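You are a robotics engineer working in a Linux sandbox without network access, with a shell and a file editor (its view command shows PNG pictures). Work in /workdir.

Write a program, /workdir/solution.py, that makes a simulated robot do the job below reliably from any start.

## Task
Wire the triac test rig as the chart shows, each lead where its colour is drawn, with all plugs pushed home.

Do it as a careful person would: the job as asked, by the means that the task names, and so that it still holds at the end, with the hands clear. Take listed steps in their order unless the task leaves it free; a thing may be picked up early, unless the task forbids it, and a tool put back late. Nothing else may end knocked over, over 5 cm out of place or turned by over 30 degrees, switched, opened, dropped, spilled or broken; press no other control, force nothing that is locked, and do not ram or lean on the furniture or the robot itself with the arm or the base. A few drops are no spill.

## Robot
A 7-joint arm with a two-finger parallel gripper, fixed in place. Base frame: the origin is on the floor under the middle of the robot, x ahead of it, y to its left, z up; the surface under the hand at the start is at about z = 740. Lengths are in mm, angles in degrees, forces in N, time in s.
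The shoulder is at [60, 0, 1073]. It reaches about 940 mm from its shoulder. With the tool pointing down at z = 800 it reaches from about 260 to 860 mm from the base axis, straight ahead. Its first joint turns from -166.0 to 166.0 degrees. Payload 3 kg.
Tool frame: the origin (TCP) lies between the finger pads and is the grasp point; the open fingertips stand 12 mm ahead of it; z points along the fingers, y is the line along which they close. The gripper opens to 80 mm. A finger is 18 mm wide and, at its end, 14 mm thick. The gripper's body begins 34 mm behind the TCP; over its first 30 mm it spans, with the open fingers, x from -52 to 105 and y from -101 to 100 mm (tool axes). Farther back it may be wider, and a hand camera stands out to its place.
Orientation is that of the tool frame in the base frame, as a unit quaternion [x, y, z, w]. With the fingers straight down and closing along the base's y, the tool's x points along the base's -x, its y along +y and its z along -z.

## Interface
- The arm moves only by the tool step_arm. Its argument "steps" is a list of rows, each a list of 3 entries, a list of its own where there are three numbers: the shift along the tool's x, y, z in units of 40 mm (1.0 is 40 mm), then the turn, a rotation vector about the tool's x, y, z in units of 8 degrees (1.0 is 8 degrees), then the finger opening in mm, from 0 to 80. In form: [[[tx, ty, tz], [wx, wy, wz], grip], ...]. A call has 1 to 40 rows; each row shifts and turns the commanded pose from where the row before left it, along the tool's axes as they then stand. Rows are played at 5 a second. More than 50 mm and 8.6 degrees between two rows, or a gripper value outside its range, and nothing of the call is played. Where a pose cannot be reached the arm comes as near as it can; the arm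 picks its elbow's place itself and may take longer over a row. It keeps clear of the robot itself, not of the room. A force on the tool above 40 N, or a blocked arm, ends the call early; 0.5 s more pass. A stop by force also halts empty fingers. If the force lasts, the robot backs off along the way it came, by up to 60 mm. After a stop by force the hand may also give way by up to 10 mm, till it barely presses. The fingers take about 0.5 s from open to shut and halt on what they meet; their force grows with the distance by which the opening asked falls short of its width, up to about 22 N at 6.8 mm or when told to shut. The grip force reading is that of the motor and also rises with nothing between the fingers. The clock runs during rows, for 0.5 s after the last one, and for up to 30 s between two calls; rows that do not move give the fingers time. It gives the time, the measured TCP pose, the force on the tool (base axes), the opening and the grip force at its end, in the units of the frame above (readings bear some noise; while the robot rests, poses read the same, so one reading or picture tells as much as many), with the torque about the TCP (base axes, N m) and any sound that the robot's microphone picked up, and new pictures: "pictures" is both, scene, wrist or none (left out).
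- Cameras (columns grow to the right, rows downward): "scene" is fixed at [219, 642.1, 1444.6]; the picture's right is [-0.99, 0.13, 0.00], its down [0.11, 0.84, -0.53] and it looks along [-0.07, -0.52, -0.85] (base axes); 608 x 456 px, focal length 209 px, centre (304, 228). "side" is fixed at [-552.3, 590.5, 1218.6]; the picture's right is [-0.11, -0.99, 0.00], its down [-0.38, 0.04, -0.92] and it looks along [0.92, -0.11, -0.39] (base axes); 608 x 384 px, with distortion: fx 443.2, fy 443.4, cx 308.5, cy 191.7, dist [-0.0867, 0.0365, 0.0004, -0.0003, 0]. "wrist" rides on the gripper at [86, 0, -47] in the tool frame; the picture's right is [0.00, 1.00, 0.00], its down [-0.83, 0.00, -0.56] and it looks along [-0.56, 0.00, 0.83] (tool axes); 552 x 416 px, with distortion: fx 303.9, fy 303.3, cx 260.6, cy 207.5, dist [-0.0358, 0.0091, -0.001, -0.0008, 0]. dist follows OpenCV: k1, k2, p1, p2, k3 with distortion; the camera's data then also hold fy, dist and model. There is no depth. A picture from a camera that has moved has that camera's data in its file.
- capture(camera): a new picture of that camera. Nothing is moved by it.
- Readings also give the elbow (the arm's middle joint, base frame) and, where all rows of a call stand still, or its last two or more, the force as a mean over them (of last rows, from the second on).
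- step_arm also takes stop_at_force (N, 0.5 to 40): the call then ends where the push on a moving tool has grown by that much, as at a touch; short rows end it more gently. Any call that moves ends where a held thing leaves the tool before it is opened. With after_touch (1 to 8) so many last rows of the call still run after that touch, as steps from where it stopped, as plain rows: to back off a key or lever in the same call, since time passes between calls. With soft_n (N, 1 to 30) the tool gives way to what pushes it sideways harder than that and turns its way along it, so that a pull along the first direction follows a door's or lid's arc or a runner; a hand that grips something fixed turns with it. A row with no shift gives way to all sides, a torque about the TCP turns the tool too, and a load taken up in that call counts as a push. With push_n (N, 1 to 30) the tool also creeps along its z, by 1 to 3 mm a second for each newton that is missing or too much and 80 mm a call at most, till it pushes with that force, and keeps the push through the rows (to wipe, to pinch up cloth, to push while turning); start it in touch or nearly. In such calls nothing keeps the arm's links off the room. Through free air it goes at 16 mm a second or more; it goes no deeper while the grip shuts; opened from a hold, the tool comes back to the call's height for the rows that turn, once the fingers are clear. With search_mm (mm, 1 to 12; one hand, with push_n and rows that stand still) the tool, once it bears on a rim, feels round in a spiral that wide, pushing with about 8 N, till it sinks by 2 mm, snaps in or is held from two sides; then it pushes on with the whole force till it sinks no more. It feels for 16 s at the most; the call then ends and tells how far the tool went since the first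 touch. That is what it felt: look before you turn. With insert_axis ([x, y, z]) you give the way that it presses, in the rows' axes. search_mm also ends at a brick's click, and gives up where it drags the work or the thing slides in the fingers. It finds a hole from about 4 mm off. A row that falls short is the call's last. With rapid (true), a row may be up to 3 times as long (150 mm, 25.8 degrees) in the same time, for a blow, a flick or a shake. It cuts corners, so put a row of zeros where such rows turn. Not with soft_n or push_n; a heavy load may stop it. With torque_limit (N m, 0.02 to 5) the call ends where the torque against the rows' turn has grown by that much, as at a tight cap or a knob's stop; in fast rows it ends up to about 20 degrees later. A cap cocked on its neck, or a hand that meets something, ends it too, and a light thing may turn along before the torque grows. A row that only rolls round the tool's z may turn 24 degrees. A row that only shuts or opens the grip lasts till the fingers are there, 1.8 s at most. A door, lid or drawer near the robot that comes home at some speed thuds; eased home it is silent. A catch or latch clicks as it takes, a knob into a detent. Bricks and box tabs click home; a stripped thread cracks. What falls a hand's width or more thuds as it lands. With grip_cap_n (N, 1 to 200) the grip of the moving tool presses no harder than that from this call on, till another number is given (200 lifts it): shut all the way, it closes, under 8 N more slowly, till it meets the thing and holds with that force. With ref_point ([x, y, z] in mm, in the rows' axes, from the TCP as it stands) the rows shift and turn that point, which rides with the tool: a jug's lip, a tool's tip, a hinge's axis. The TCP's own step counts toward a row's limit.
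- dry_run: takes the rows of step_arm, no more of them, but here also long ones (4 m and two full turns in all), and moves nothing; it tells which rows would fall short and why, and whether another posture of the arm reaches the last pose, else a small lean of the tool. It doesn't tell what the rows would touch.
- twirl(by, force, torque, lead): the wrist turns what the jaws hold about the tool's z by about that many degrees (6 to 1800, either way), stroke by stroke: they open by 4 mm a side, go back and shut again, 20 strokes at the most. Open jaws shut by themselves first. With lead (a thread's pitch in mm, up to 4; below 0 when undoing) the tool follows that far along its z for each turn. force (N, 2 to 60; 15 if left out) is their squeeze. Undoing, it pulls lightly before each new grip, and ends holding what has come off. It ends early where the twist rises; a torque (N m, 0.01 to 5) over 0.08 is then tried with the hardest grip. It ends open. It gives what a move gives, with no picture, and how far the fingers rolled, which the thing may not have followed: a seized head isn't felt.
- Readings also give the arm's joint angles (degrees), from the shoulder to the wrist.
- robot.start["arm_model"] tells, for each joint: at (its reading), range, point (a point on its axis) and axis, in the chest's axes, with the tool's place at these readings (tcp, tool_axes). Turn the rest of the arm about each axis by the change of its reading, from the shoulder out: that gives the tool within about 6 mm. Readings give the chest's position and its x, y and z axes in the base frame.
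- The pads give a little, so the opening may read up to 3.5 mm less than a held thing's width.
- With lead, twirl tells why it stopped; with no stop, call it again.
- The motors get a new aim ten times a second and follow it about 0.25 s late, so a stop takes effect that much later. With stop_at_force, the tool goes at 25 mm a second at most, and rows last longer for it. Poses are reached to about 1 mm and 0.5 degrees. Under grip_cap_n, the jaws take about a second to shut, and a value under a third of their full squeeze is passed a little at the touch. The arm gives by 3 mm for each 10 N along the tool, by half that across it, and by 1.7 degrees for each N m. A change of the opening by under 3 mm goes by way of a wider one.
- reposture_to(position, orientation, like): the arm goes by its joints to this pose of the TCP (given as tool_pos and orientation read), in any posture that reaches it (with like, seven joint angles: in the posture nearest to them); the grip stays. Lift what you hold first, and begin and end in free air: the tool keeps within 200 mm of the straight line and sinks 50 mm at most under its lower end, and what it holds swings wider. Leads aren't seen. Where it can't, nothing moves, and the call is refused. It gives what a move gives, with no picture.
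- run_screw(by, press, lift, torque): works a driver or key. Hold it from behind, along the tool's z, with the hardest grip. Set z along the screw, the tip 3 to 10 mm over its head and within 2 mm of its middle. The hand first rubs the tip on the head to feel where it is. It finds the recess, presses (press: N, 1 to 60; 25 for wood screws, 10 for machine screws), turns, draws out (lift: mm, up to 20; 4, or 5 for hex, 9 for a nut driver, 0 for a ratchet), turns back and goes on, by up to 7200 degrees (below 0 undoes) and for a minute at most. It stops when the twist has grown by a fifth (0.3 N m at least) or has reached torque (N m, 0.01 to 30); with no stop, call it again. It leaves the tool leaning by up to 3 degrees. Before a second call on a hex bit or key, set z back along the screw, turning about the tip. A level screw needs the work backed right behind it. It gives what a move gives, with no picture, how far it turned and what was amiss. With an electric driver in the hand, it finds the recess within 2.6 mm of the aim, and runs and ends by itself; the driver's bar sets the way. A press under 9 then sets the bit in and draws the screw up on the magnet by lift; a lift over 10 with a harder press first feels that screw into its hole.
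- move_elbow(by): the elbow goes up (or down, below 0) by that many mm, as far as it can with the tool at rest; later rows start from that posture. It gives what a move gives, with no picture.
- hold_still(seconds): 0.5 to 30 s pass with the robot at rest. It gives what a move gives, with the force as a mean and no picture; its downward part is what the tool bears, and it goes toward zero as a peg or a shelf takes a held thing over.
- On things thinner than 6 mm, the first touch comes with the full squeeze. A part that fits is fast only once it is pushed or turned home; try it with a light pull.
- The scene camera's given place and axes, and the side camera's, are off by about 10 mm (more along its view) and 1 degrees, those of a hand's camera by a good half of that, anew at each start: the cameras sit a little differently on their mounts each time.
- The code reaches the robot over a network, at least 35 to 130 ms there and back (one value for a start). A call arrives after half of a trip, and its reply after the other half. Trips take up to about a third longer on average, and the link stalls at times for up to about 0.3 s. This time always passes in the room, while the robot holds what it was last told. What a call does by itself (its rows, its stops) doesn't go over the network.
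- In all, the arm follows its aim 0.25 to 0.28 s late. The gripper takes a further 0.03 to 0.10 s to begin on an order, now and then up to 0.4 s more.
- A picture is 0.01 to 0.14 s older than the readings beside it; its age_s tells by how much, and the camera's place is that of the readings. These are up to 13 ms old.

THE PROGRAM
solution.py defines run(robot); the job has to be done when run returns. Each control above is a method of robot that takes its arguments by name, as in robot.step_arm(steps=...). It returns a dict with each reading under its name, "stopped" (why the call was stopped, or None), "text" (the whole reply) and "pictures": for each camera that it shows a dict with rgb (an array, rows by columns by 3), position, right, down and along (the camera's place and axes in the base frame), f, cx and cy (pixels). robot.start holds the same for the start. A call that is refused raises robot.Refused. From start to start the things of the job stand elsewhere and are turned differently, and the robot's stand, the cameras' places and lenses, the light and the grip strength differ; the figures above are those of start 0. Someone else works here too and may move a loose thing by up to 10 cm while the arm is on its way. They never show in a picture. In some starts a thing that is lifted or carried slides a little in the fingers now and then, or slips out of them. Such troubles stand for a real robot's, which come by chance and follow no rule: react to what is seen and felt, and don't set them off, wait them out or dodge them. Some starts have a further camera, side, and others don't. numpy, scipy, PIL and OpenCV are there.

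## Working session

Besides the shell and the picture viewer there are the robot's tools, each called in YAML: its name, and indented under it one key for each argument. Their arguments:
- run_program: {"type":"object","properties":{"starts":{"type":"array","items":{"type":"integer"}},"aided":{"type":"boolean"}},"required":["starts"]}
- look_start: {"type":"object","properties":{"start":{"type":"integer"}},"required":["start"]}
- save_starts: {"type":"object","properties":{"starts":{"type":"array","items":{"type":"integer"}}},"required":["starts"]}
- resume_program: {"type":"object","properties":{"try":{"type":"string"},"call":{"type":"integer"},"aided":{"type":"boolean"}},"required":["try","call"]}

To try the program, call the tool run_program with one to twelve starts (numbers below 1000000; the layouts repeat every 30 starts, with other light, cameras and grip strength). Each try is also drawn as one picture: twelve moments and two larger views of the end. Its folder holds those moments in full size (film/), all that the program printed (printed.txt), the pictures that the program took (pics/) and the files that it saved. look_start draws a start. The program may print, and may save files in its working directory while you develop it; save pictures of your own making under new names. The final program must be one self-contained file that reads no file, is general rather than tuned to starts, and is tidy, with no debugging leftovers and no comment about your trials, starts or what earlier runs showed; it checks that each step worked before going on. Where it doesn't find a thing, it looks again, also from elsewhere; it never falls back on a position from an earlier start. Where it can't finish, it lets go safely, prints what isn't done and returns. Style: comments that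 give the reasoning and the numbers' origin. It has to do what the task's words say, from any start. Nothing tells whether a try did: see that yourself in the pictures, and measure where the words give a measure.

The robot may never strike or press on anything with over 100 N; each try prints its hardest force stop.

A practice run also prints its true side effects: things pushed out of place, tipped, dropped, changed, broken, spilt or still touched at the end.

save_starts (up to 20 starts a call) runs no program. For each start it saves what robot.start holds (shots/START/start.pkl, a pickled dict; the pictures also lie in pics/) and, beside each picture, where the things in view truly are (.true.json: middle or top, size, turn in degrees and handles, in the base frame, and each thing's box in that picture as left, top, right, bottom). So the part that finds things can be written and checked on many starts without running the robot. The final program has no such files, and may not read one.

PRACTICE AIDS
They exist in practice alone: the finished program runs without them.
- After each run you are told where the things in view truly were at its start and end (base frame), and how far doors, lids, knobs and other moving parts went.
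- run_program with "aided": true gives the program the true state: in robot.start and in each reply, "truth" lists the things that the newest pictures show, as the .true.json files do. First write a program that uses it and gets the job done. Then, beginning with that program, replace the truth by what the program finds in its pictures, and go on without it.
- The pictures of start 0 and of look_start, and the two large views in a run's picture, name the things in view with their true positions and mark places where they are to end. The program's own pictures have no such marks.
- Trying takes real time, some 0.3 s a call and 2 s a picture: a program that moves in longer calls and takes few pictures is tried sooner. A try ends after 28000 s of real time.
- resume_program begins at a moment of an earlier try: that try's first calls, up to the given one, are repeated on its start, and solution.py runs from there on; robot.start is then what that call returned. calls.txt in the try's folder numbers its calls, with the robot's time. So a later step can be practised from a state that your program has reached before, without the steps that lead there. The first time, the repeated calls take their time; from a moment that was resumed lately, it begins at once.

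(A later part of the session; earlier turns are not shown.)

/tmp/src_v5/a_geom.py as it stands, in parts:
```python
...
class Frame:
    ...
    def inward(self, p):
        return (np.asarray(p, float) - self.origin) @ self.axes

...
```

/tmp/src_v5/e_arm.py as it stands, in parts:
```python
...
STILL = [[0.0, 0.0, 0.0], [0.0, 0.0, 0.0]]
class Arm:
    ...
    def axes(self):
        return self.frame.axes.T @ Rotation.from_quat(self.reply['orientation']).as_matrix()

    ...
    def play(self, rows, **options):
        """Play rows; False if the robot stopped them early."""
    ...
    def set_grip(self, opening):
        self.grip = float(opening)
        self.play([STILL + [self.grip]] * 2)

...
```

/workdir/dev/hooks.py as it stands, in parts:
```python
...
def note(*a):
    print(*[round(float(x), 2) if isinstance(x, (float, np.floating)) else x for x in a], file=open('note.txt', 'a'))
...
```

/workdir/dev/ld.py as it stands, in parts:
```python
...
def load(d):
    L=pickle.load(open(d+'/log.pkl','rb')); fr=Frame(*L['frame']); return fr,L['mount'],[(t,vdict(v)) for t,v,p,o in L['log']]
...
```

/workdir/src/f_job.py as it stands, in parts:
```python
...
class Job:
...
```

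```bash
cd /workdir; cat src/d_plan.py
```

```text
# ---------------------------------------------------------------------------- planning grasps

SHOULDER = np.array([60.0, 0.0, 1073.0])
# Lower edges of the hand in the tool frame: body, the box on its front, the camera behind it.
HAND = np.array([(x, y, z) for y in np.linspace(-104, 104, 9)
                 for x, z in ((-22, -34), (22, -34), (-28, -55), (28, -55))]
                + [(x, y, -46) for x, y in itertools.product((-53, 70, 106), (-20, 20))], float)


def in_reach(frame, pos, axes):
    """Whether the arm gets there with its elbow still bent and its last joint in range.

    From the arm model: the wrist is 207 mm behind the TCP and 88 mm off its axis, upper arm and
    forearm stretch to 719 mm, and the last joint turns from -209 to 119 degrees."""
    place, z = frame.outward(pos), frame.axes @ axes[:, 2]
    to_wrist = place - 207.0 * z - SHOULDER
    along = to_wrist @ z
    stretch = np.hypot(along, np.linalg.norm(to_wrist - along * z) - 88.0)
    heading = heading_of(-axes[:, 0])
    roll = wrap(heading_of(place - SHOULDER) - frame.turn) - heading
    # Moves turn the short way, so no heading may be half a turn from those of the looks.
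    return 240.0 < stretch < 703.0 and -195.0 < roll < 105.0 and abs(heading) < 135.0


def finger_points(opening):
    """Corners of the fingers in the tool frame; they grow 12 mm thicker toward the hand."""
    return np.array([(x, side * (opening / 2 + y), z) for side in (-1, 1)
                     for x in (-FINGER_HALF, FINGER_HALF)
                     for z, thick in ((FINGER_TIP, FINGER_THICK), (-10, 18.0), (-25, 26.0))
                     for y in (0, thick / 2, thick)])


def hand_clear(pos, axes, opening, taken):
    """Whether the hand keeps off bench, boxes, charts and the plugs in the taken sockets."""
    x, y, z = (pos + np.r_[HAND, finger_points(opening)] @ axes.T).T
    boxes = (y > -3) & (z < BOX_HEIGHT + 4) & (np.abs(x) < BOX_HALF_ROW + 4)
    lamp = (y > 30) & (z < 140)
    chart = (y > -14) & (x > 315) & (z < 300)        # the other rig's, right of the boxes
    plugs = (y > -42) & (z < SOCKET_Z + 9) & (
        np.abs(x[:, None] - SOCKET_X[sorted(taken)]) < 9).any(1)
    return not (boxes | lamp | chart | plugs).any() and z[:len(HAND)].min() > 15


def tip_depth(tilt):
    """How far the fingertips' lower edge is under the TCP."""
    return FINGER_TIP * np.cos(np.radians(tilt)) + FINGER_HALF * abs(np.sin(np.radians(tilt)))


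class Clutter:
    """What lies around a plug and its cable, from pictures taken from different sides.

    A point in the air is free if any picture sees the bench, or this plug, behind it."""

    def __init__(self, sights, plug, mates):
        self.sights, self.mates = sights, mates
        self.shown, self.free, self.well_free = [], [], []
        for sight in sights:
            eye = sight.view.pos
            pixel = np.linalg.norm(plug.centre - eye) / sight.view.focal[0]
            own = plug.miss(eye, sight.rays, *plug.body, *plug.ends) < 2.0
            pin = plug.miss(eye, sight.rays, plug.ends[0]) < 2.0        # steel looks grey
            hued = np.max([s for name, s in sight.share.items()
                           if name not in (plug.colour, 'white', 'black')], 0)
            foreign = np.where(pin, hued, np.where(own, sight.others(plug.colour), sight.thing))
            # Only the core of a black cable is told from a shadow.
            foreign = np.maximum(foreign, cv2.dilate(sight.share['black'] * ~own, np.ones((3, 3))))
            # What is under 2 mm wide is the blurred edge of something, not a cable.
            square = np.ones(2 * [int(2.0 / pixel) | 1])
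            foreign = cv2.morphologyEx(np.float32(foreign > 0.5), cv2.MORPH_OPEN, square)
            self.shown.append(foreign)
            self.free.append(sight.valid * (1 - foreign))
            self.well_free.append(sight.valid * (1 - cv2.dilate(foreign, square)))

    def in_way(self, grasp):
        """Square mm of things, seen from above, that the fingers would meet or pinch."""
        # The lead's other plug may lie across this one, where its colour does not give it away.
        if any(mate.gap(grasp.point) < FINGER_HALF + 3.0 for mate in self.mates):
            return np.inf
        ahead, left = direction(grasp.heading), direction(grasp.heading + 90.0)
        half_width, lean = grasp.opening / 2 + FINGER_THICK + 1, np.tan(np.radians(grasp.tilt))
        along, aside = np.arange(-10.5, 11.0, 1.5), np.arange(-half_width, half_width + 0.1, 1.5)

        def sample(images, heights):
            """Truth values by picture, height, row and column."""
            points = np.concatenate([grid(grasp.point + (Z - ahead * lean) * (z - grasp.point[2]),
                                          left, ahead, aside, along) for z in heights])
            return np.array([sight.view.sample(points, image).reshape(len(heights), len(along), -1)
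                             for sight, image in zip(self.sights, images)]) > 0.5

        # A flat cable shows at the same place in every picture in which the plug does not hide it.
        flat = sample(self.shown, [CABLE_RADIUS]).sum(0) >= 2
        # The outlines of a cable in the air meet only within about 2 mm of its height. They are
        # widened for safety, though not so low down that flat cables would seem to reach there.
        low, high = np.arange(9.0, 15.0, 2.0), np.arange(15.0, 52.0, 2.0)
        filled = np.r_[flat, ~sample(self.free, low).any(0), ~sample(self.well_free, high).any(0)]
        return 2.25 * filled[np.r_[2 * CABLE_RADIUS, low, high] > grasp.lift].any(0).sum()


class Grasp:
    """A way to take hold of a lead.

    point is what comes between the fingers, and lift is the fingertips' height over the bench."""

    def __init__(self, point, heading, tilt, lift, opening, width):
        self.point, self.heading, self.tilt, self.lift = point, heading, tilt, lift
        self.opening, self.width = opening, width
        self.axes = tool_axes(heading, tilt)

    def tcp(self, higher=0.0):
        """The TCP's place on the tool's axis through point, at the hold or that much higher."""
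        height = tip_depth(self.tilt) + self.lift + higher
        return self.point + self.axes[:, 2] * (height - self.point[2]) / self.axes[2, 2]


TILTS = (10.0, 14.0, 18.0, 22.0)     # upright, the hand would hit the boxes; more lowers the camera
UPRIGHT = (0.0, 5.0) + TILTS         # away from the boxes, level fingertips reach deepest


def best_grasp(options, tilts, lift, clutter, frame, taken):
    """The cheapest of the options (cost, point, heading, opening, width) that has room, or None."""
    best = (np.inf, None)
    for cost, point, heading, opening, width in sorted(options, key=lambda option: option[0]):
        if cost >= best[0]:
            break
        for tilt in tilts:
            grasp = Grasp(point, heading, tilt, lift, opening, width)
            if (in_reach(frame, grasp.tcp(), grasp.axes)
                    and hand_clear(grasp.tcp(), grasp.axes, opening, taken)):
                cost += 0.1 * (tilt - tilts[0])
                grasp.cost = cost  # DEV
                if cost < best[0] and clutter.in_way(grasp) <= 5:
                    best = (cost, grasp)
                break
    return best[1]


def barrel_options(plug, alongs):
    """Holds on the barrel. The closing fingers square up a plug that lies askew between them."""
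    for along, skew, gap in itertools.product(alongs, (0, -12, 12, -24, 24, -36, 36), (6.0, 3.0)):
        slant = np.radians(abs(skew))
        opening = 2 * (BARREL[2] / np.cos(slant) + FINGER_HALF * np.tan(slant) + gap)
        cost = 0.25 * abs(along + 4) + abs(skew) / 8 + (6.0 - gap) / 3
        yield cost, plug.point(along), plug.heading + skew, opening, 2 * BARREL[2]


def plugging_grasp(plug, socket, clutter, frame, taken):
    """A hold in which the plug can go into its socket, or None.

    Ahead of the barrel's middle the fingers would meet the box before the plug is home."""
    seated = socket_place(socket) + [0, SEATED_Y, 8.0]
    tilts = [tilt + plug.pitch for tilt in TILTS if in_reach(frame, seated, tool_axes(0, tilt))]
    options = barrel_options(plug, (-1, -4, -7, -10, -13))
    return best_grasp(options, tilts, max(plug.centre[2] - 7.0, 1.0), clutter, frame, taken)


def moving_grasp(plug, clutter, frame, taken, on_top):
    """A hold that is only good for moving a plug, or None.

    The fingertips stay over the cables that lie flat, and still get under the barrel's middle.
    Where only the barrel's front end is free, a cable holds down the rest unless it lies on top."""
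    lift = max(2 * CABLE_RADIUS + 0.3, plug.centre[2] - 7.0)
    options = barrel_options(plug, range(-12, 13 if on_top else 5, 4))
    return best_grasp(options, UPRIGHT, lift, clutter, frame, taken)


def cable_grasp(stretch, clutter, frame, taken):
    """A hold on a piece of cable, or None."""
    options = [(abs(along) / 8 + abs(skew) / 15 + abs(wrap(stretch.heading + turn)) / 90 + cost,
                stretch.point(along), stretch.heading + turn + skew, opening, 2 * CABLE_RADIUS)
               for along, skew, turn, (opening, cost) in itertools.product(
                   (0, -5, 5), (0, -15, 15, -30, 30), (0, 180), ((20.0, 0.0), (14.0, 1.0)))]
    # On the bench a cable is so low that the fingertips have to go down till they touch.
    return best_grasp(options, UPRIGHT, max(stretch.centre[2] - 8.0, -1.0), clutter, frame, taken)


def seated_grasp(plug, frame):
    """A hold on a plug that is in a socket."""
    grasps = [Grasp(plug.point(-5.0), 0.0, tilt, SOCKET_Z - BARREL[2], 22.0, 2 * BARREL[2])
              for tilt in TILTS]
    return next((grasp for grasp in grasps if in_reach(frame, grasp.tcp(), grasp.axes)), grasps[-1])


# ------------------------------------------------------------------------- planning the order

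def crowding(plan):
    """About 1 on a cable, 0.5 a finger's width beside it and 0.1 where it is out of the way."""
    return 11.0 * cv2.GaussianBlur(plan.astype(np.float32), (0, 0), 18.0)


def wired_plan(left, right):
    """Where a lead will lie between two sockets: a bow that is the deeper the narrower it is.

    It may also twist or lean, and then crosses the ground inside the bow."""
    span, angle = SOCKET_X[right] - SOCKET_X[left], np.linspace(0.0, np.pi, 30)
    xs = SOCKET_X[left] + span * (0.35 * (1 - np.cos(angle)) + 0.3 * angle / np.pi)
    ys = -20.0 - (170.0 - 0.23 * span) * np.sin(angle)
    plan = np.zeros((len(PLAN_Y), len(PLAN_X)), np.float32)
    bow = [np.int32([cell_of(p) for p in zip(xs, ys)])]
    return cv2.polylines(cv2.fillPoly(plan, bow, 0.025), bow, False, 1.0, 3)


def slack_cost(aside):
    """How bad it is for a plug to wait that far to the side of its mate.

    It should be far enough for the cable to lie in an easy bow, and near enough for it to stay slack."""
    return np.abs(aside - 110) / 100 + 9 * ramp(aside, 70, 30) + 9 * ramp(aside, 190, 250)


class Bench:
    """The leads as they lie in some pictures of the whole bench."""

    def __init__(self, sights):
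        self.sights = sights
        points = plan_points(3.0)
        seen = np.array([sight.covers(points) for sight in sights])
        weights = (seen / np.maximum(seen.sum(0), 1)).astype(np.float32)
        self.plans = {colour: sum(w * sight.view.sample(points, sight.share[colour])
                                  for w, sight in zip(weights, sights)) for colour in LEADS}
        self.crowds = {colour: crowding(plan) for colour, plan in self.plans.items()}

    def crowd_of_others(self, colour):
        return sum(crowd for name, crowd in self.crowds.items() if name != colour)

    def plugs(self, colour):
        """The loose plugs of a colour, the easiest to take first."""
        found = [plug for sight in self.sights for plug in find_plugs(sight, colour)]
        plugs = []
        for plug in sorted(found, key=lambda plug: -plug.fit):
            if all(np.linalg.norm(other.centre - plug.centre) > 11 for other in plugs):
                plugs.append(plug)
        crowd = self.crowd_of_others(colour)
        return sorted(plugs, key=lambda plug: trouble(plug, [crowd]))

    def stretches(self, colour):
        """Pieces of a cable to take it by, the barest first."""
        crowd = self.crowd_of_others(colour)
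        found = [stretch for sight in self.sights for stretch in find_stretches(sight, colour)]
        return sorted(found, key=lambda s: trouble(s, [crowd]) - s.fit + ramp(s.centre[1], -150, 0))

    def order(self, plugs, wiring):
        """The colours with loose plugs, in the order that leaves each the freest plug.

        A lead that is wired no longer lies where it did, but it hangs over what lies in front
        of its sockets. And a lead that is pulled from under a loose one throws that about."""
        wired = {colour: crowding(wired_plan(*[k for k, c in enumerate(wiring) if c == colour]))
                 for colour in plugs}
        under = {(low, high): ramp(passing_under(self.plans[low], self.plans[high]).sum(), 4, 12)
                 for low, high in itertools.permutations(plugs, 2)}

        def cost(order):
            total, crowds = 0.0, dict(self.crowds)
            for i, colour in enumerate(order):
                others = [crowd for name, crowd in crowds.items() if name != colour]
                total += min(trouble(plug, others) for plug in plugs[colour])
                total += 0.25 * sum(under[colour, later] for later in order[i + 1:])
                crowds[colour] = wired[colour]
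            return total

        return min(itertools.permutations(plugs), key=cost)

    def bare_place(self, colour, preference, shun):
        """(cost, point) of the best place to lay a plug.

        preference(x) adds to the cost, and so does being near one of the points in shun."""
        points = plan_points(BARREL[2])
        x, y = points[..., 0], points[..., 1]
        # The open fingers and a margin cover 61 by 41 mm, and a cable across that fills 7 per cent.
        others = sum(plan for name, plan in self.plans.items() if name != colour)
        cost = (3 * self.crowd_of_others(colour) + 2 * ramp(cv2.blur(others, (61, 41)), 0.0, 0.04)
                + np.abs(y + 150) / 60 + preference(PLAN_X))
        for point in shun:
            cost += ramp(np.linalg.norm(points - point, axis=-1), 70.0, 40.0)
        cost[(np.abs(x) > 290) | (y > -100) | (y < -200)] = np.inf
        best = np.unravel_index(cost.argmin(), cost.shape)
        return cost[best], points[best]


def trouble(plug, crowds):
    """How hard a plug is to get at, from 0 to about 2."""
    column, row = np.clip(cell_of(plug.point(-4)), 0, (len(PLAN_X) - 1, len(PLAN_Y) - 1))
    return min(sum(crowd[row, column] for crowd in crowds), 1.2) ** 2 + (plug.heading / 150) ** 2
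```

```bash
cd /workdir; ls runs/021_start122 | grep -v '^d[0-9]'; ls runs/021_start122/film | head -20; ls runs/021_start122/pics | tail -5; tail -5 runs/021_start125/calls.txt | cut -c1-300; grep -n -i 'force' runs/021_start125/calls.txt | grep -v stop_at_force | head -3 | cut -c1-300; grep pushed runs/021_start122/note.txt; grep '^check' runs/021_start122/note.txt
```

```text
calls.txt
film
film.png
moves.txt
note.txt
pics
printed.txt
solution.py
00_0s.png
01_31s.png
02_72s.png
03_96s.png
04_124s.png
05_177s.png
06_228s.png
07_293s.png
08_375s.png
09_443s.png
10_574s.png
11_704s.png
396_wrist.png
398_wrist.json
398_wrist.png
400_wrist.json
400_wrist.png
408 826.3 s capture
409 827.9 s step_arm
410 828.0 s capture
411 829.6 s step_arm
412 829.6 s capture
  pushed [ 0.9  0.  -0.6] True [-2.2 -2.2  1.5] [0. 0. 0.]
  pushed [ 0.5  0.2 -0. ] True [-1.2 -1.1  0.3] [ 0.4  0.  -0.3]
  pushed [ 0.  -1.  -0.1] True [-0.8 -0.7  0.8] [ 0.9  0.  -0.3]
  pushed [ 0.   0.1 -1.8] True [0.1 0.1 0.1] [ 0.9  0.  -0.4]
  pushed [ 0.1 -0.1  0.1] True [ 2.1 -0.6  0. ] [ 0.9  0.  -0.4]
  pushed [-0.  -1.4  0.2] True [-0.5  0.2  0. ] [ 0.9  0.  -0.4]
  pushed [ 0.   0.2 -0.6] True [ 0.6 -2.1  1.8] [ 0.9  0.  -0.3]
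  pushed [-0.2 -0.8  0.7] True [ 0.8  0.1 -0.3] [ 0.9  0.  -0.4]
  pushed [ 0.6 -1.8  0.4] True [ 0.1 -6.3  1.9] [ 0.9  0.  -0.3]
  pushed [ 0.3 -3.3 -1.3] True [-0.9  4.3 -1.1] [ 0.9  0.  -0.3]
  pushed [ 0.1  0.1 -1.6] True [ 0.5 -2.3 -0.2] [ 0.9  0.  -0.3]
  pushed [ 0.1 -1.2 -1.4] True [ 0.8 -6.9 -1.3] [ 0.9  0.  -0.4]
check empty [] 0:-16.3/-15.0 1:-13.8/-13.3 2:-13.8/-13.8 3:-13.4/-15.2/-14.6 4:-16.3/-16.7/-16.3 5:-13.0/-13.5/-13.7/-13.8 6:-13.5/-14.2/-13.5 7:-11.9/-13.5/-12.2 8:-13.3/-14.6/-14.4 9:-13.3/-14.2 10:-13.2/-14.4 11:-12.9/-14.4
```

```bash
cd /workdir; cat src/c_see.py
```

```text
# ------------------------------------------------------------------------------ seeing colours

# (log R/G, log B/G) of the leads, less that of the bench's green, which takes out the camera's
# colour cast. White and black are the same grey and are told apart by their brightness.
LEADS = {'red': (1.32, 0.06), 'orange': (1.02, -0.66), 'yellow': (0.45, -1.10),
         'blue': (-0.22, 0.76), 'white': (0.27, 0.14), 'black': (0.27, 0.14)}
BENCH_CHROMA = np.array([-0.29, -0.16])
FINGER_HALF, FINGER_THICK, FINGER_TIP = 9.0, 14.0, 12.0     # from the task's text


def ramp(value, low, high):
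    return np.clip((value - low) / (high - low), 0.0, 1.0)


def mix_of(colour):
    """Shares of R, G and B, in which a blend of two colours lies on the line between them."""
    rgb = np.exp(np.insert(colour, 1, 0.0, axis=-1)) * np.float32([0.75, 1.0, 0.85])
    return rgb / rgb.sum(-1, keepdims=True)


@functools.lru_cache(maxsize=None)
def lens_rays(shape, focal, centre, dist):
    """The ray of each pixel, in the camera's axes."""
    pixels = np.stack(np.indices(shape)[::-1], -1).reshape(-1, 1, 2).astype(float)
    lens = np.array([[focal[0], 0, centre[0]], [0, focal[1], centre[1]], [0, 0, 1]])
    flat = cv2.undistortPoints(pixels, lens, np.array(dist)).reshape(shape + (2,))
    return unit(np.dstack([flat, np.ones(shape)]))


class Sight:
    """A hand-camera picture in the rig frame, sorted into bench and the leads' colours.

    share[colour] is how much of each pixel has that colour, and thing how much is not bench.
    Both count only where valid: against the bench, and not behind the fingers."""

    def __init__(self, view, tool_pos, tool_frame, opening):
        self.view = view
        self.rays = lens_rays(view.rgb.shape[:2], tuple(view.focal), tuple(view.centre),
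                              tuple(view.dist)) @ view.axes.T
        landing = view.pos - self.rays * (view.pos[2] / np.minimum(self.rays[..., 2:], -1e-3))
        self.valid = (landing[..., 1] < -1.0) & ~self.fingers(tool_pos, tool_frame, opening)
        self.sort_colours()

    def fingers(self, tool_pos, tool_frame, opening):
        """The pixels that the fingers may hide."""
        eye, rays = (self.view.pos - tool_pos) @ tool_frame, self.rays @ tool_frame
        hidden = np.zeros(rays.shape[:2], bool)
        for x in np.linspace(-FINGER_HALF - 1, FINGER_HALF + 1, 6):
            at = eye + rays * ((x - eye[0]) / np.minimum(rays[..., :1], -1e-3))
            aside, back = np.abs(at[..., 1]) - opening / 2, FINGER_TIP + 1.5 - at[..., 2]
            hidden |= (back > 0) & (aside > -2) & (aside < FINGER_THICK + 5 + 2 * back)
        return hidden

    def sort_colours(self):
        rgb = cv2.GaussianBlur(self.view.rgb.astype(np.float32), (0, 0), 0.6)
        colour, light = chroma(rgb), np.log(rgb[..., 1] + 4.0)
        green = self.valid & (np.abs(colour - BENCH_CHROMA).max(-1) < 0.16)
        bench = np.median(colour[green], 0) if green.sum() > 2000 else BENCH_CHROMA
        green = (self.valid & (np.abs(colour - bench).max(-1) < 0.09)).astype(np.uint8)
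        # The floor beyond the bench is grey as well. The bench is the hull of all that is green.
        solid = cv2.findNonZero(cv2.morphologyEx(green, cv2.MORPH_OPEN, np.ones((7, 7))))
        top = np.zeros_like(green)
        if solid is not None:
            cv2.fillConvexPoly(top, cv2.convexHull(solid), 1)
        self.valid &= cv2.erode(top, np.ones((3, 3))) > 0
        # The hand shades the bench, so brightness is measured against the bench nearby.
        weight = green.astype(np.float32) + 1e-4
        light = light - cv2.blur(light * weight, (91, 91)) / cv2.blur(weight, (91, 91))
        offset = mix_of(colour - bench.astype(np.float32)) - mix_of(np.zeros(2, np.float32))
        blend, miss = {}, {}
        for name, lead in LEADS.items():
            line = mix_of(np.float32(lead)) - mix_of(np.zeros(2, np.float32))
            blend[name] = offset @ line / (line @ line)
            miss[name] = np.linalg.norm(offset - np.clip(blend[name], 0, 1.5)[..., None] * line,
                                        axis=-1)
        hues = [name for name in LEADS if name not in ('white', 'black')]
        nearest = np.min([miss[name] for name in hues], 0)
        share = {name: ramp(blend[name], 0.3, 0.75) * (miss[name] <= nearest) for name in hues}
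        tinted = np.max(list(share.values()), 0)
        # A blurred edge of red or orange on green looks grey too. Half a pixel of white
        # outshines the other half of green; half a pixel of black hardly changes its hue.
        grey = (1 - ramp(miss['white'], 0.04, 0.07)) * (1 - cv2.dilate(tinted, np.ones((3, 3))))
        pale = grey * ramp(blend['white'], 0.5, 0.85)
        share['white'] = pale * ramp(light, -0.3, 0.0)
        # From far up a black cable is three pixels wide, and the camera blurs hues more than that.
        faint = (0.0, 0.25) if self.view.pos[2] > 220 else (0.2, 0.55)
        black = grey * ramp(blend['black'], *faint) * ramp(-light, 0.35, 0.6)
        # The shine along a black barrel is black too; the shaded rim of another lead is not.
        shine = np.minimum(cv2.morphologyEx(black, cv2.MORPH_CLOSE, np.ones((9, 9))), pale)
        black = np.maximum(black, shine * (light < 0.1))
        share['white'] *= 1 - black
        share['black'] = black * (1 - cv2.dilate(np.maximum(tinted, share['white']), np.ones((5, 5))))
        thing = np.max([tinted, share['black'], pale], 0)
        self.share = {name: (s * self.valid).astype(np.float32) for name, s in share.items()}
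        self.thing = (thing * self.valid).astype(np.float32)

    def others(self, colour):
        return np.max([s for name, s in self.share.items() if name != colour], 0)

    def covers(self, points):
        """Which points of a grid are seen against the bench."""
        return self.view.sample(points, self.valid.astype(np.float32)) > 0.99

    def around(self, plug, margin):
        """The window of the picture that holds a plug and margin mm around it."""
        ends = np.array([plug.point(TAIL[0]), plug.point(PIN[1])])
        px = self.view.project((ends[:, None] + (6 + margin) * np.r_[np.eye(3), -np.eye(3)]))
        (left, top), (right, bottom) = px.min((0, 1)).clip(0), px.max((0, 1)).clip(0) + 1
        return slice(int(top), int(bottom)), slice(int(left), int(right))


def read_chart(view):
    """The lead's colour for each socket, or None if the chart is not clearly read.

    The chart leans behind the boxes and shows the sockets as a row of dots, spaced like the real
    ones at three quarters of the size. From each dot a line of the lead's colour runs down over
    plain paper."""
    xs, ups = np.arange(-350.0, 400.0), np.arange(-80.0, 30.0)
    sheet = grid(np.array([0.0, 197.0, 224.0]), X, direction(0, 68.7), xs, ups)
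    image = view.sample(sheet).astype(np.float32)
    best = (0.0, None)
    for slope, row in itertools.product((-0.03, 0.0, 0.03), range(20, len(ups) - 20, 3)):
        band = cv2.warpAffine(image, np.array([[1, 0, 0], [slope, 1, row - 6 - slope * len(xs) / 2]]),
                              (len(xs), 12), flags=cv2.INTER_LINEAR | cv2.WARP_INVERSE_MAP)
        line = np.log(band.mean(0) + 4.0)
        # The paper is the middle value of the 25 mm around; the lines are 6 mm wide.
        paper = median_filter(line, (25, 1))
        ink = np.log(cv2.blur(band, (5, 1)).mean(0) + 4.0) - paper
        strength = np.convolve(np.minimum(np.abs(line - paper).max(-1), 0.4), np.ones(7) / 7, 'same')
        for scale in np.arange(0.69, 0.81, 0.004):
            dots = np.round(SOCKET_X * scale).astype(int)
            middles = np.arange(20 - dots[0], len(xs) - 20 - dots[-1])[:, None] + dots
            between = np.maximum(strength[middles - 12], strength[middles + 12])
            score = (strength[middles] - between).mean(1) - 0.5 * paper[middles, 0].std(1)
            if score.max() > best[0]:
                best = (score.max(), ink[middles[score.argmax()]])
    if best[0] < 0.15:
        return None
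    # Log R, G, B of the printed lines against the paper, scaled to their strongest part.
    printed = {'red': (-0.2, -0.95, -1), 'orange': (0, -0.52, -1), 'yellow': (0, -0.17, -1),
               'blue': (-1, -0.66, -0.17), 'white': (0.05, 0.05, 0.05), 'black': (-1, -1, -1)}
    names = 2 * list(printed)
    inks = best[1] / np.maximum(np.abs(best[1]).max(-1, keepdims=True), 0.6)
    cost = np.linalg.norm(inks[:, None] - [printed[name] for name in names], axis=-1)
    dots, chosen = linear_sum_assignment(cost)
    read_chart.d=(best[0],inks,cost[dots,chosen])  # DEV
    return [names[i] for i in chosen] if cost[dots, chosen].max() < 0.7 else None


# -------------------------------------------------------------------------------- seeing plugs

# A plug's parts as (from, to, radius) along its axis from the middle of its barrel.
BARREL, PIN = (-15.0, 15.0, 6.0), (15.0, 32.0, 2.0)
SLEEVE, TAIL = (-24.0, -15.0, 3.0), (-36.0, -24.0, 2.0)
CABLE_RADIUS = 2.0
SEATED_Y = -14.0                 # the middle of a barrel that is pushed home


class Plug:
    """A plug of some colour: the middle of its barrel, and the axis toward its pin."""
    body, ends = (BARREL, SLEEVE), (PIN, TAIL)      # what must show the colour, and what may
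    radius = BARREL[2]

    def __init__(self, colour, centre, axis, fit=0.0):
        self.colour, self.centre, self.axis, self.fit = colour, centre, axis, fit

    @property
    def heading(self):
        return heading_of(self.axis)

    @property
    def pitch(self):
        return np.degrees(np.arcsin(self.axis[2]))

    def point(self, along):
        return self.centre + along * self.axis

    def gap(self, point):
        """How far a point is from the plug and the straight piece of cable behind it."""
        along = np.clip((point - self.centre) @ self.axis, TAIL[0] - 15.0, PIN[1])
        return np.linalg.norm(point - self.point(along))

    def moved(self, centre, axis):
        return type(self)(self.colour, centre, axis, self.fit)

    def miss(self, eye, rays, *parts):
        """By how many mm the rays from eye pass outside the parts; below 0 where they hit."""
        offset = eye - self.centre
        slope, ahead = rays @ self.axis, offset @ self.axis
        sine = np.sqrt(np.maximum(1 - slope ** 2, 1e-6))
        aside = np.abs(rays @ np.cross(offset, self.axis)) / sine
        along = ahead - (rays @ offset - slope * ahead) / sine ** 2 * slope
        misses = []
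        for start, end, radius in parts:
            beyond = np.abs(along - (start + end) / 2) - (end - start) / 2
            chord = np.sqrt(np.maximum(radius ** 2 - aside ** 2, 0.0))
            misses.append(np.maximum(aside - radius, beyond * sine - np.abs(slope) * chord))
        return np.min(misses, 0)


class Stretch(Plug):
    """A short piece of cable, seen and grasped like a thin plug."""
    radius = CABLE_RADIUS
    body, ends = ((-9.0, 9.0, radius),), ((8.0, 20.0, 5.0), (-20.0, -8.0, 5.0))    # it may curve


def fit_plug(sights, plug, pose, spread):
    """Fit a plug's outline to its colour in the pictures.

    pose(p) is the plug for the numbers p, which are about 0 give or take spread. The result's
    fit is the share of its barrel that shows the colour, less that of the rim around it."""
    data = []
    for sight in sights:
        window = sight.around(plug, 8.0)
        rays, own = sight.rays[window], sight.share[plug.colour][window]
        # Another lead may lie over the plug, so its pixels tell nothing.
        use = ((plug.miss(sight.view.pos, rays, *plug.body) < 7.0) & sight.valid[window]
               & (sight.others(plug.colour)[window] < 0.4))
        stride = 1 + use.sum() // 1500
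        pixel = np.linalg.norm(plug.centre - sight.view.pos) / sight.view.focal[0]
        data.append((sight.view.pos, rays[use][::stride], own[use][::stride], pixel))

    def misfit(p, blur):
        model, errors = pose(p), []
        for eye, rays, own, pixel in data:
            must, may = (ramp(-model.miss(eye, rays, *parts), -blur * pixel, blur * pixel)
                         for parts in (plug.body, plug.ends))
            errors.append(own - np.clip(own, must, np.maximum(must, may)))
        return np.concatenate(errors + [p / spread])

    p = np.zeros(len(spread))
    for blur in (4.0, 1.3):
        p = least_squares(misfit, p, args=(blur,), x_scale=spread, max_nfev=10, ftol=1e-3).x
    model = pose(p)
    inner, rim = [np.zeros(1)], [np.zeros(1)]
    for eye, rays, own, _ in data:
        miss = model.miss(eye, rays, plug.body[0])
        inner.append(own[miss < -0.5])
        rim.append(own[(miss > 1.5) & (miss < 4.0)])
    model.fit = np.concatenate(inner).mean() - np.concatenate(rim).mean()
    return model


def fit_lying(sights, plug):
    """Refine a plug on the bench. Its height and pitch are free where two pictures tell them."""
    def pose(p):
        lift, pitch = p[3:] if len(p) > 3 else (0.0, 0.0)
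        return plug.moved(plug.centre + [p[0], p[1], lift],
                          direction(plug.heading + p[2], plug.pitch + pitch))

    spread = np.array([5.0, 5.0, 10.0, 2.0, 4.0])
    return fit_plug(sights, plug, pose, spread if len(sights) > 1 else spread[:3])


def sound_height(sights, plug):
    """A thing that the first picture shows, slid along its rays to where the others show it.

    It is found as if it lay on the bench, but it may rest on wired leads, up to their height."""
    eye = sights[0].view.pos
    heights = np.array([(z - rise, z + rise) for z in np.arange(plug.radius, 50.0, 2.0)
                        for rise in range(-6, 7, 2) if z - abs(rise) >= plug.radius])
    rays = np.array([plug.point(-12.0), plug.point(12.0)]) - eye
    ends = eye + rays * ((heights - eye[2]) / rays[:, 2])[..., None]
    lines = ends[:, :1] + np.linspace(0, 1, 13)[:, None] * (ends[:, 1:] - ends[:, :1])
    score = sum(sight.view.sample(lines, cv2.blur(sight.share[plug.colour], (5, 5))).mean(1)
                for sight in sights[1:])
    back, front = ends[np.argmax(score - 0.002 * heights.sum(1))]       # in doubt, the lower
    return plug.moved((back + front) / 2, unit(front - back))


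def along_and_aside(heading, reach):
    """For a square of 1 mm cells, how far each is along and beside a line through its middle."""
    x, y = np.meshgrid(*2 * [np.arange(-reach, reach + 1)])
    ahead = direction(heading)
    return x * ahead[0] + y * ahead[1], np.abs(x * ahead[1] - y * ahead[0])


@functools.lru_cache(maxsize=None)
def plug_pattern(heading):
    """Weights, at 1 mm a cell, that respond to a barrel with its sleeve and cable behind it."""
    along, aside = along_and_aside(heading, 42)
    zones = [(1.0, (np.abs(along) < 14) & (aside < 5)),
             (-0.7, (np.abs(along) < 14) & (aside > 9.5) & (aside < 13)),
             (-0.3, (np.abs(along) > 20) & (np.abs(along) < 26) & (aside > 4) & (aside < 7)),
             (0.2, (along < -18) & (along > -25) & (aside < 3)),
             (-0.2, (along > 18) & (along < 25) & (aside < 3)),
             (0.3, (along < -32) & (along > -41) & (aside < 6)),
             (-0.15, (along > 33) & (along < 41) & (aside < 6))]
    return sum(weight * zone / zone.sum() for weight, zone in zones).astype(np.float32)


# A plan is the part of the bench where leads may lie, seen from above at 1 mm a cell.
PLAN_X, PLAN_Y = np.arange(-400.0, 400.0), np.arange(-340.0, 40.0)


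def plan_points(height):
    return grid(Z * height, X, Y, PLAN_X, PLAN_Y)


def passing_under(own, other):
    """The cells of two plans where the one colour has a gap that the other fills."""
    gaps = cv2.morphologyEx(own, cv2.MORPH_CLOSE, np.ones((9, 9))) - own
    return np.minimum(gaps, cv2.dilate(other, np.ones((3, 3))))


def cell_of(point):
    return int(round(point[0] - PLAN_X[0])), int(round(point[1] - PLAN_Y[0]))


def find_plugs(sight, colour):
    """The plugs of a colour that lie on the bench in a picture."""
    points, plugs = plan_points(BARREL[2]), []
    plan = sight.view.sample(points, sight.share[colour])
    plan += passing_under(plan, sight.view.sample(points, sight.others(colour)))
    for _ in range(6):
        # Only barrels are thick: a cable fills less than half of a 9 mm square.
        _, thick, _, spot = cv2.minMaxLoc(cv2.blur(plan, (9, 9)))
        if thick < 0.7:
            break
        patch = cv2.getRectSubPix(plan, (117, 117), spot)
        score, place, heading = max(
            (peak(cv2.matchTemplate(patch, plug_pattern(heading), cv2.TM_CCORR)) + (heading,)
             for heading in range(-180, 180, 8)), key=lambda found: found[0])
        x, y = place - 16 + [PLAN_X[spot[0]], PLAN_Y[spot[1]]]
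        cv2.circle(plan, spot, 6, 0, -1)
        if score > 0.7:
            plug = fit_lying([sight], Plug(colour, np.array([x, y, BARREL[2]]), direction(heading)))
            cv2.line(plan, cell_of(plug.point(-14)), cell_of(plug.point(14)), 0, 16)
            whole = sight.covers(np.array([[plug.point(-28), plug.point(17)]])).all()
            plug.score = score  # DEV
            if plug.fit > 0.6 and whole:
                plugs.append(plug)
    return plugs


def find_stretches(sight, colour):
    """Straight pieces of a lead's cable with room for a finger on each side, the barest first."""
    points, headings = plan_points(CABLE_RADIUS), range(-90, 90, 10)
    own = sight.view.sample(points, sight.share[colour])
    busy = np.maximum(sight.view.sample(points, sight.thing), ~sight.covers(points))
    scores = []
    for heading in headings:
        along, aside = along_and_aside(heading, 26)
        core = (np.abs(along) < 11) & (aside < 1.5)
        beside = (np.abs(along) < 13) & (aside > 5) & (aside < FINGER_THICK + 8)
        scores.append(cv2.filter2D(own, -1, np.float32(core / core.sum()))
                      - 4 * cv2.filter2D(busy, -1, np.float32(beside / beside.sum())))
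    best, stretches = np.max(scores, 0), []
    for _ in range(12):
        _, score, _, (column, row) = cv2.minMaxLoc(best)
        if score < 0.4:
            break
        heading = headings[np.argmax([s[row, column] for s in scores])]
        stretches.append(Stretch(colour, points[row, column], direction(heading), score))
        cv2.circle(best, (column, row), 20, 0, -1)
    return stretches


def seated_plug(colour, socket, y=SEATED_Y):
    return Plug(colour, socket_place(socket) + y * Y, Y)


def fit_seated(sight, socket, colour):
    """The plug of that colour that sticks in a socket, or None."""
    # Only the barrel's rear end and the sleeve are seen against the bench. That end is where
    # the colour begins to fill a strip twice as wide as the cable.
    ys = np.arange(-62.0, -17.0)
    strip = grid(socket_place(socket), X, Y, np.arange(-4.0, 5.0), ys)
    thick = np.nonzero(sight.view.sample(strip, sight.share[colour]).mean(1) > 0.8)[0]
    if len(thick) < 3:
        return None
    start = seated_plug(colour, socket, ys[thick[0]] - BARREL[0] + 4)
    plug = fit_plug([sight], start, lambda p: start.moved(start.centre + [p[0], p[1], 0.0], Y),
                    np.array([1.0, 5.0]))
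    return plug if plug.fit > 0.5 else None
```

```bash
cd /workdir; ls shots | head -40 | tr '\n' ' '; f=$(ls shots/0/pics/*scene*.true.json | head -1); python -c "
import json,sys
d=json.load(open('$f'))
print(type(d))
for t in (d if isinstance(d,list) else d.get('things',d)): print(json.dumps(t)[:260])
" | head -30; cat dev/build.py; cat dev/snip.py | head -40
```

```text
0 1 10 11 12 13 14 15 16 17 18 19 2 20 21 22 23 24 25 26 27 28 29 3 4 5 6 7 8 9 <class 'dict'>
{"name": "red lead", "centre": [111.0, 553.0, 744.0], "corners": [[60.0, 514.0, 742.0], [94.0, 492.0, 742.0], [176.0, 602.0, 747.0], [139.0, 632.0, 746.0]], "top_z": 747.0, "box": [315, 304, 347, 355]}
{"name": "red plug", "centre": [153.0, 654.0, 746.0], "size": [12.0, 12.0, 56.0], "yaw": -33.0, "tilt": 90, "foot_top_z": [740.0, 752.0], "box": [321, 355, 330, 376]}
{"name": "red plug", "centre": [190.0, 623.0, 746.0], "size": [12.0, 12.0, 56.0], "yaw": -34.0, "tilt": 89, "foot_top_z": [740.0, 753.0], "box": [307, 345, 316, 365]}
{"name": "yellow lead", "centre": [230.0, 419.0, 743.0], "corners": [[189.0, 369.0, 742.0], [308.0, 446.0, 746.0], [279.0, 485.0, 746.0], [169.0, 399.0, 742.0]], "top_z": 746.0, "box": [269, 271, 308, 309]}
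{"name": "yellow plug", "centre": [300.0, 500.0, 746.0], "size": [12.0, 12.0, 56.0], "yaw": -54.0, "tilt": 90, "foot_top_z": [740.0, 752.0], "box": [264, 308, 279, 322]}
{"name": "yellow plug", "centre": [329.0, 461.0, 746.0], "size": [12.0, 12.0, 56.0], "yaw": -54.0, "tilt": 90, "foot_top_z": [740.0, 752.0], "box": [255, 297, 269, 310]}
{"name": "blue lead", "centre": [21.0, 655.0, 743.0], "corners": [[-32.0, 622.0, 742.0], [1.0, 597.0, 742.0], [90.0, 701.0, 746.0], [53.0, 731.0, 746.0]], "top_z": 746.0, "box": [352, 335, 386, 394]}
{"name": "blue plug", "centre": [69.0, 751.0, 746.0], "size": [12.0, 12.0, 56.0], "yaw": -40.0, "tilt": 90, "foot_top_z": [740.0, 752.0], "box": [359, 393, 369, 417]}
{"name": "blue plug", "centre": [106.0, 721.0, 746.0], "size": [12.0, 12.0, 56.0], "yaw": -40.0, "tilt": 90, "foot_top_z": [740.0, 752.0], "box": [342, 381, 353, 404]}
{"name": "black lead", "centre": [340.0, 357.0, 744.0], "corners": [[286.0, 336.0, 745.0], [330.0, 300.0, 748.0], [409.0, 400.0, 746.0], [373.0, 431.0, 746.0]], "top_z": 748.0, "box": [238, 257, 274, 296]}
{"name": "black plug", "centre": [390.0, 451.0, 746.0], "size": [12.0, 12.0, 56.0], "yaw": -41.0, "tilt": 90, "foot_top_z": [740.0, 752.0], "box": [237, 295, 249, 310]}
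{"name": "black plug", "centre": [427.0, 419.0, 746.0], "size": [12.0, 12.0, 56.0], "yaw": -41.0, "tilt": 90, "foot_top_z": [740.0, 753.0], "box": [226, 287, 239, 302]}
{"name": "white lead", "centre": [134.0, 528.0, 743.0], "corners": [[81.0, 494.0, 745.0], [213.0, 524.0, 746.0], [207.0, 572.0, 746.0], [70.0, 527.0, 743.0]], "top_z": 746.0, "box": [300, 303, 345, 336]}
{"name": "white plug", "centre": [231.0, 582.0, 746.0], "size": [12.0, 12.0, 56.0], "yaw": -68.0, "tilt": 90, "foot_top_z": [739.0, 753.0], "box": [287, 335, 304, 347]}
{"name": "white plug", "centre": [238.0, 531.0, 746.0], "size": [12.0, 12.0, 56.0], "yaw": -72.0, "tilt": 90, "foot_top_z": [739.0, 753.0], "box": [284, 318, 300, 327]}
{"name": "orange lead", "centre": [294.0, 276.0, 743.0], "corners": [[246.0, 234.0, 742.0], [276.0, 214.0, 742.0], [355.0, 332.0, 746.0], [313.0, 357.0, 746.0]], "top_z": 746.0, "box": [254, 237, 284, 272]}
import sys,glob,re
src=''.join(open(f).read() for f in sorted(glob.glob('/workdir/src/[a-z]_*.py')))
if 'final' in sys.argv: src=''.join(l for l in src.splitlines(True) if not l.rstrip().endswith('# DEV'))
else: src+=open('/workdir/dev/hooks.py').read()
for a in sys.argv[1:]:
    if a.endswith('.py'): src+='\n'+open(a).read()
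compile(src,'s','exec'); open('/workdir/solution.py','w').write(src); print(len(src.splitlines()),'lines')
"""usage: snip.py RUN_DIR snippet.py -> solution.py = dev build + a job set up as in that run + the snippet's test(job)"""
import sys, subprocess, re
subprocess.run([sys.executable, 'dev/build.py'], check=True)
line = open(sys.argv[1] + '/note.txt').readline()
origin, mount = [[float(x) for x in m.split()] for m in re.findall(r'\[(.*?)\]', line)]
turn = float(re.search(r'\] (\S+) \[', line).group(1))
open('solution.py', 'a').write(open(sys.argv[2]).read() + f'''

def run(robot):
    job = Job(robot)
    job.arm.frame, job.arm.mount = Frame({origin}, {turn}), np.array({mount})
    job.wiring = 'yellow red red black yellow blue blue black white orange orange white'.split()
    test(job)
''')
```

```bash
cd /workdir; cat runs/02[01]_*/note.txt | grep '  pushed' | sed 's/[][]/ /g' | awk '{print $3, $7}' > /tmp/p.txt; python -c "
import numpy as np
d=np.loadtxt('/tmp/p.txt'); print(len(d))
print(np.histogram(d[:,0],bins=np.arange(-5,7.1,1)))
print(np.histogram(d[:,1],bins=np.arange(-20,9,2)))
"; grep -B3 -A2 'snap' runs/021_start122/moves.txt | cut -c1-200 | sed 's/ q\[[^]]*\]//; s/the force on the tool changed by as much as was asked/F/' | cut -c1-130 | tail -42
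```

```text
291
(array([  1,   7,  16,  42, 128,  79,  12,   0,   0,   1,   1,   0]), array([-5., -4., -3., -2., -1.,  0.,  1.,  2.,  3.,  4.,  5.,  6.,  7.]))
(array([  1,   0,   0,   0,   0,   0,  11,  12,  47, 178,  35,   3,   2,
         2]), array([-20, -18, -16, -14, -12, -10,  -8,  -6,  -4,  -2,   0,   2,   4,
         6,   8]))
--
      t=395.2 [126.6 -49.   40.7] F[-0.8 -0.1  0.3] op 11.1 ['stop_at_force'] None []
      t=396.4 [128.  -41.9  43.2] F[0.1 0.1 0.2] op 11.1 ['stop_at_force'] None []
      t=397.9 [126.8 -32.9  41.1] F[-0.6 -3.3  0.5] op 11.1 ['stop_at_force'] None []
      t=400.4 [126.9 -20.2  41.3] F[ 0.6 -2.1  1.8] op 11.1 ['stop_at_force'] stopped in row 9: F; the commanded pose
      t=401.5 [126.4 -19.7  39.6] F[ 0.1 -0.5  0.3] op 22.1 [] None []
      t=402.5 [127.3 -32.  107.5] F[ 0.8  0.  -1.2] op 22.1 [] None []
--
      t=426.7 [271.8 -47.4  42.7] F[0.3 0.7 0.2] op 11.1 ['stop_at_force'] None []
      t=427.9 [273.1 -41.1  41.4] F[-0.8 -0.1  0.4] op 11.1 ['stop_at_force'] None []
      t=429.6 [272.6 -29.3  42.6] F[ 1.6 -2.4  0.9] op 11.1 ['stop_at_force'] None []
      t=432.0 [272.7 -19.3  42.9] F[ 0.8  0.1 -0.3] op 11.1 ['stop_at_force'] stopped in row 9: F; the commanded pose
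      t=433.2 [272.5 -19.1  43.4] F[ 0.1  0.  -0.2] op 22.3 [] None []
      t=434.1 [273.8 -29.6 104.9] F[-0.1 -0.1 -0.6] op 22.3 [] None []
--
      t=499.4 [-270.6  -50.5   42.5] F[1.  0.4 0. ] op 11.3 ['stop_at_force'] None []
      t=500.7 [-271.5  -43.2   39.7] F[-0.1 -0.1  0.3] op 11.3 ['stop_at_force'] None []
      t=502.2 [-270.9  -36.8   41.5] F[0.6 0.4 1.7] op 11.3 ['stop_at_force'] stopped in row 5: F; the commanded pose 
      t=510.2 [-270.6  -22.2   42.3] F[ 0.1 -6.3  1.9] op 11.3 ['push_n', 'search_mm', 'insert_axis'] stopped in row 2: it sank an
      t=511.3 [-270.6  -22.2   42.3] F[-0.  0.  0.] op 22.4 [] None []
      t=512.4 [-273.7  -40.8  104.3] F[ 0.  -0.4  0.4] op 22.4 [] None []
--
      t=577.2 [-59.6 -41.2  43.1] F[-0.5  0.4 -0.2] op 10.9 ['stop_at_force'] None []
      t=578.5 [-58.6 -39.1  42.7] F[ 1.3 -2.3 -0.1] op 10.9 ['stop_at_force'] stopped in row 3: F; the commanded pose
      t=582.4 [-58.8 -26.4  40.5] F[-0.4 -4.9 -0.4] op 10.9 ['push_n', 'search_mm', 'insert_axis'] stopped in row 2: it sank and b
      t=583.9 [-58.8 -22.7  41.1] F[-0.9  4.3 -1.1] op 10.9 ['stop_at_force'] stopped in row 5: F; the commanded pose
      t=585.3 [-58.8 -22.7  41.1] F[ 0.1 -0.2 -0. ] op 22.1 [] None []
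      t=586.3 [-60.3 -33.9 102.9] F[ 0.1 -0.8 -0.8] op 22.1 [] None []
--
      t=644.7 [ 87.5 -50.1  42.6] F[ 0.4  0.8 -0.3] op 10.8 ['stop_at_force'] None []
      t=645.9 [ 86.8 -43.4  42.5] F[-0.4 -0.6 -0.3] op 10.8 ['stop_at_force'] None []
      t=647.4 [ 87.1 -32.1  40.2] F[ 0.2 -1.8 -1. ] op 10.8 ['stop_at_force'] None []
      t=649.7 [ 87.  -21.4  40.7] F[ 0.5 -2.3 -0.2] op 10.8 ['stop_at_force'] stopped in row 9: F; the commanded pos
      t=650.7 [ 87.  -21.6  41.8] F[ 0.2 -0.1 -0.2] op 22.2 [] None []
      t=651.6 [ 89.9 -34.1 104.5] F[-0.4  0.5 -0.4] op 22.2 [] None []
--
      t=679.8 [-126.1  -48.6   42.7] F[0.4 0.8 0.1] op 11.0 ['stop_at_force'] None []
      t=681.2 [-125.4  -40.9   40. ] F[-0.4  0.1 -0.3] op 11.0 ['stop_at_force'] None []
      t=682.8 [-125.2  -34.3   40. ] F[ 1.  -0.4 -2.1] op 11.0 ['stop_at_force'] stopped in row 5: F; the commanded p
      t=693.7 [-125.   -19.9   39.7] F[ 0.8 -6.9 -1.3] op 11.0 ['push_n', 'search_mm', 'insert_axis'] stopped in row 2: it sank an
      t=694.9 [-125.1  -19.8   39.7] F[ 0.3 -0.1 -0.2] op 22.0 [] None []
      t=696.0 [-122.   -31.2  104.1] F[0.8 0.4 0. ] op 22.0 [] None []
```

```bash
cd /workdir; cp -r src /tmp/src_v6; cat > /tmp/exp1.py <<'EOF'

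def true_y(job, tag):
    r = job.arm.robot.capture(camera='wrist')
    t = r.get('truth')
    things = t if isinstance(t, list) else t
    best = None
    if not hasattr(true_y, 'shown'):
        true_y.shown = 1; note('TRUTHFMT', str(t)[:600])
    if isinstance(things, dict): things = things.get('things', sum([v for v in things.values() if isinstance(v, list)], []))
    for th in things:
        if 'plug' in th['name']:
            p = job.arm.frame.inward(th['centre'])
            d = np.linalg.norm(p - job.arm.pos)
            if best is None or d < best[0]: best = (d, p, th['name'])
    note('   TRUE', tag, best and best[2], best and best[1], 'tool', job.arm.pos, 'F', job.arm.force, job.arm.reply['stopped'])
_insert = Job.insert
def insert(self, mouth, axes):
    ok = _insert(self, mouth, axes)
    true_y(self, 'snap ')
    if ok:
        arm = self.arm
        arm.play([STILL + [0.0]] * 4, push_n=10.0, insert_axis=(arm.axes.T @ Y).tolist())
        true_y(self, 'press')
        arm.set_grip(22.0)
        true_y(self, 'open ')
    return ok
Job.insert = insert
EOF
python dev/build.py /tmp/exp1.py
```

```text
1654 lines
```

run_program:
  starts: [122]
  aided: true

```text
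start 122: the program ran to its end; ended at 697 s after 397 calls; force stops 0; side effects: none; picture: runs/022_start122/film.png
truly, at the start (base frame, mm): red lead middle [79.0, 591.0, 744.0]; red plug middle [159.0, 663.0, 747.0], turned -62.0 degrees; red plug middle [182.0, 622.0, 746.0], turned -62.0 degrees; yellow lead middle [289.0, 455.0, 743.0]; yellow plug middle [345.0, 547.0, 746.0], turned -45.0 degrees; yellow plug middle [380.0, 514.0, 746.0], turned -45.0 degrees; blue lead middle [138.0, 640.0, 743.0]; blue plug middle [159.0, 746.0, 746.0], turned -24.0 degrees; blue plug middle [203.0, 726.0, 746.0], turned -24.0 degrees; black lead middle [306.0, 355.0, 743.0]; black plug middle [361.0, 448.0, 746.0], turned -43.0 degrees; black plug middle [396.0, 415.0, 746.0], turned -43.0 degrees; white lead middle [172.0, 493.0, 743.0]; white plug middle [244.0, 574.0, 746.0], turned -54.0 degrees; white plug middle [272.0, 535.0, 746.0], turned -54.0 degrees; orange lead middle [438.0, 324.0, 743.0]
truly, at the end (base frame, mm): red lead middle [160.0, 696.0, 756.0]; red plug middle [247.0, 743.0, 774.0], turned -45.0 degrees; red plug middle [200.0, 790.0, 774.0], turned -45.0 degrees; yellow lead middle [188.0, 682.0, 758.0]; yellow plug middle [322.0, 668.0, 774.0], turned 135.0 degrees; yellow plug middle [172.0, 818.0, 774.0], turned -45.0 degrees; blue lead middle [302.0, 543.0, 755.0]; blue plug middle [350.0, 640.0, 774.0], turned -45.0 degrees; blue plug middle [397.0, 593.0, 774.0], turned -45.0 degrees; black lead middle [299.0, 591.0, 767.0]; black plug middle [425.0, 565.0, 774.0], turned -45.0 degrees; black plug middle [275.0, 715.0, 774.0], turned -45.0 degrees; white lead middle [432.0, 420.0, 788.0]; white plug middle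 [453.0, 537.0, 774.0], turned -45.0 degrees; white plug middle [556.0, 433.0, 774.0], turned -45.0 degrees; orange lead middle [434.0, 411.0, 757.0]
Done: all twelve plugs were seen home in their sockets.
t 696.8
```

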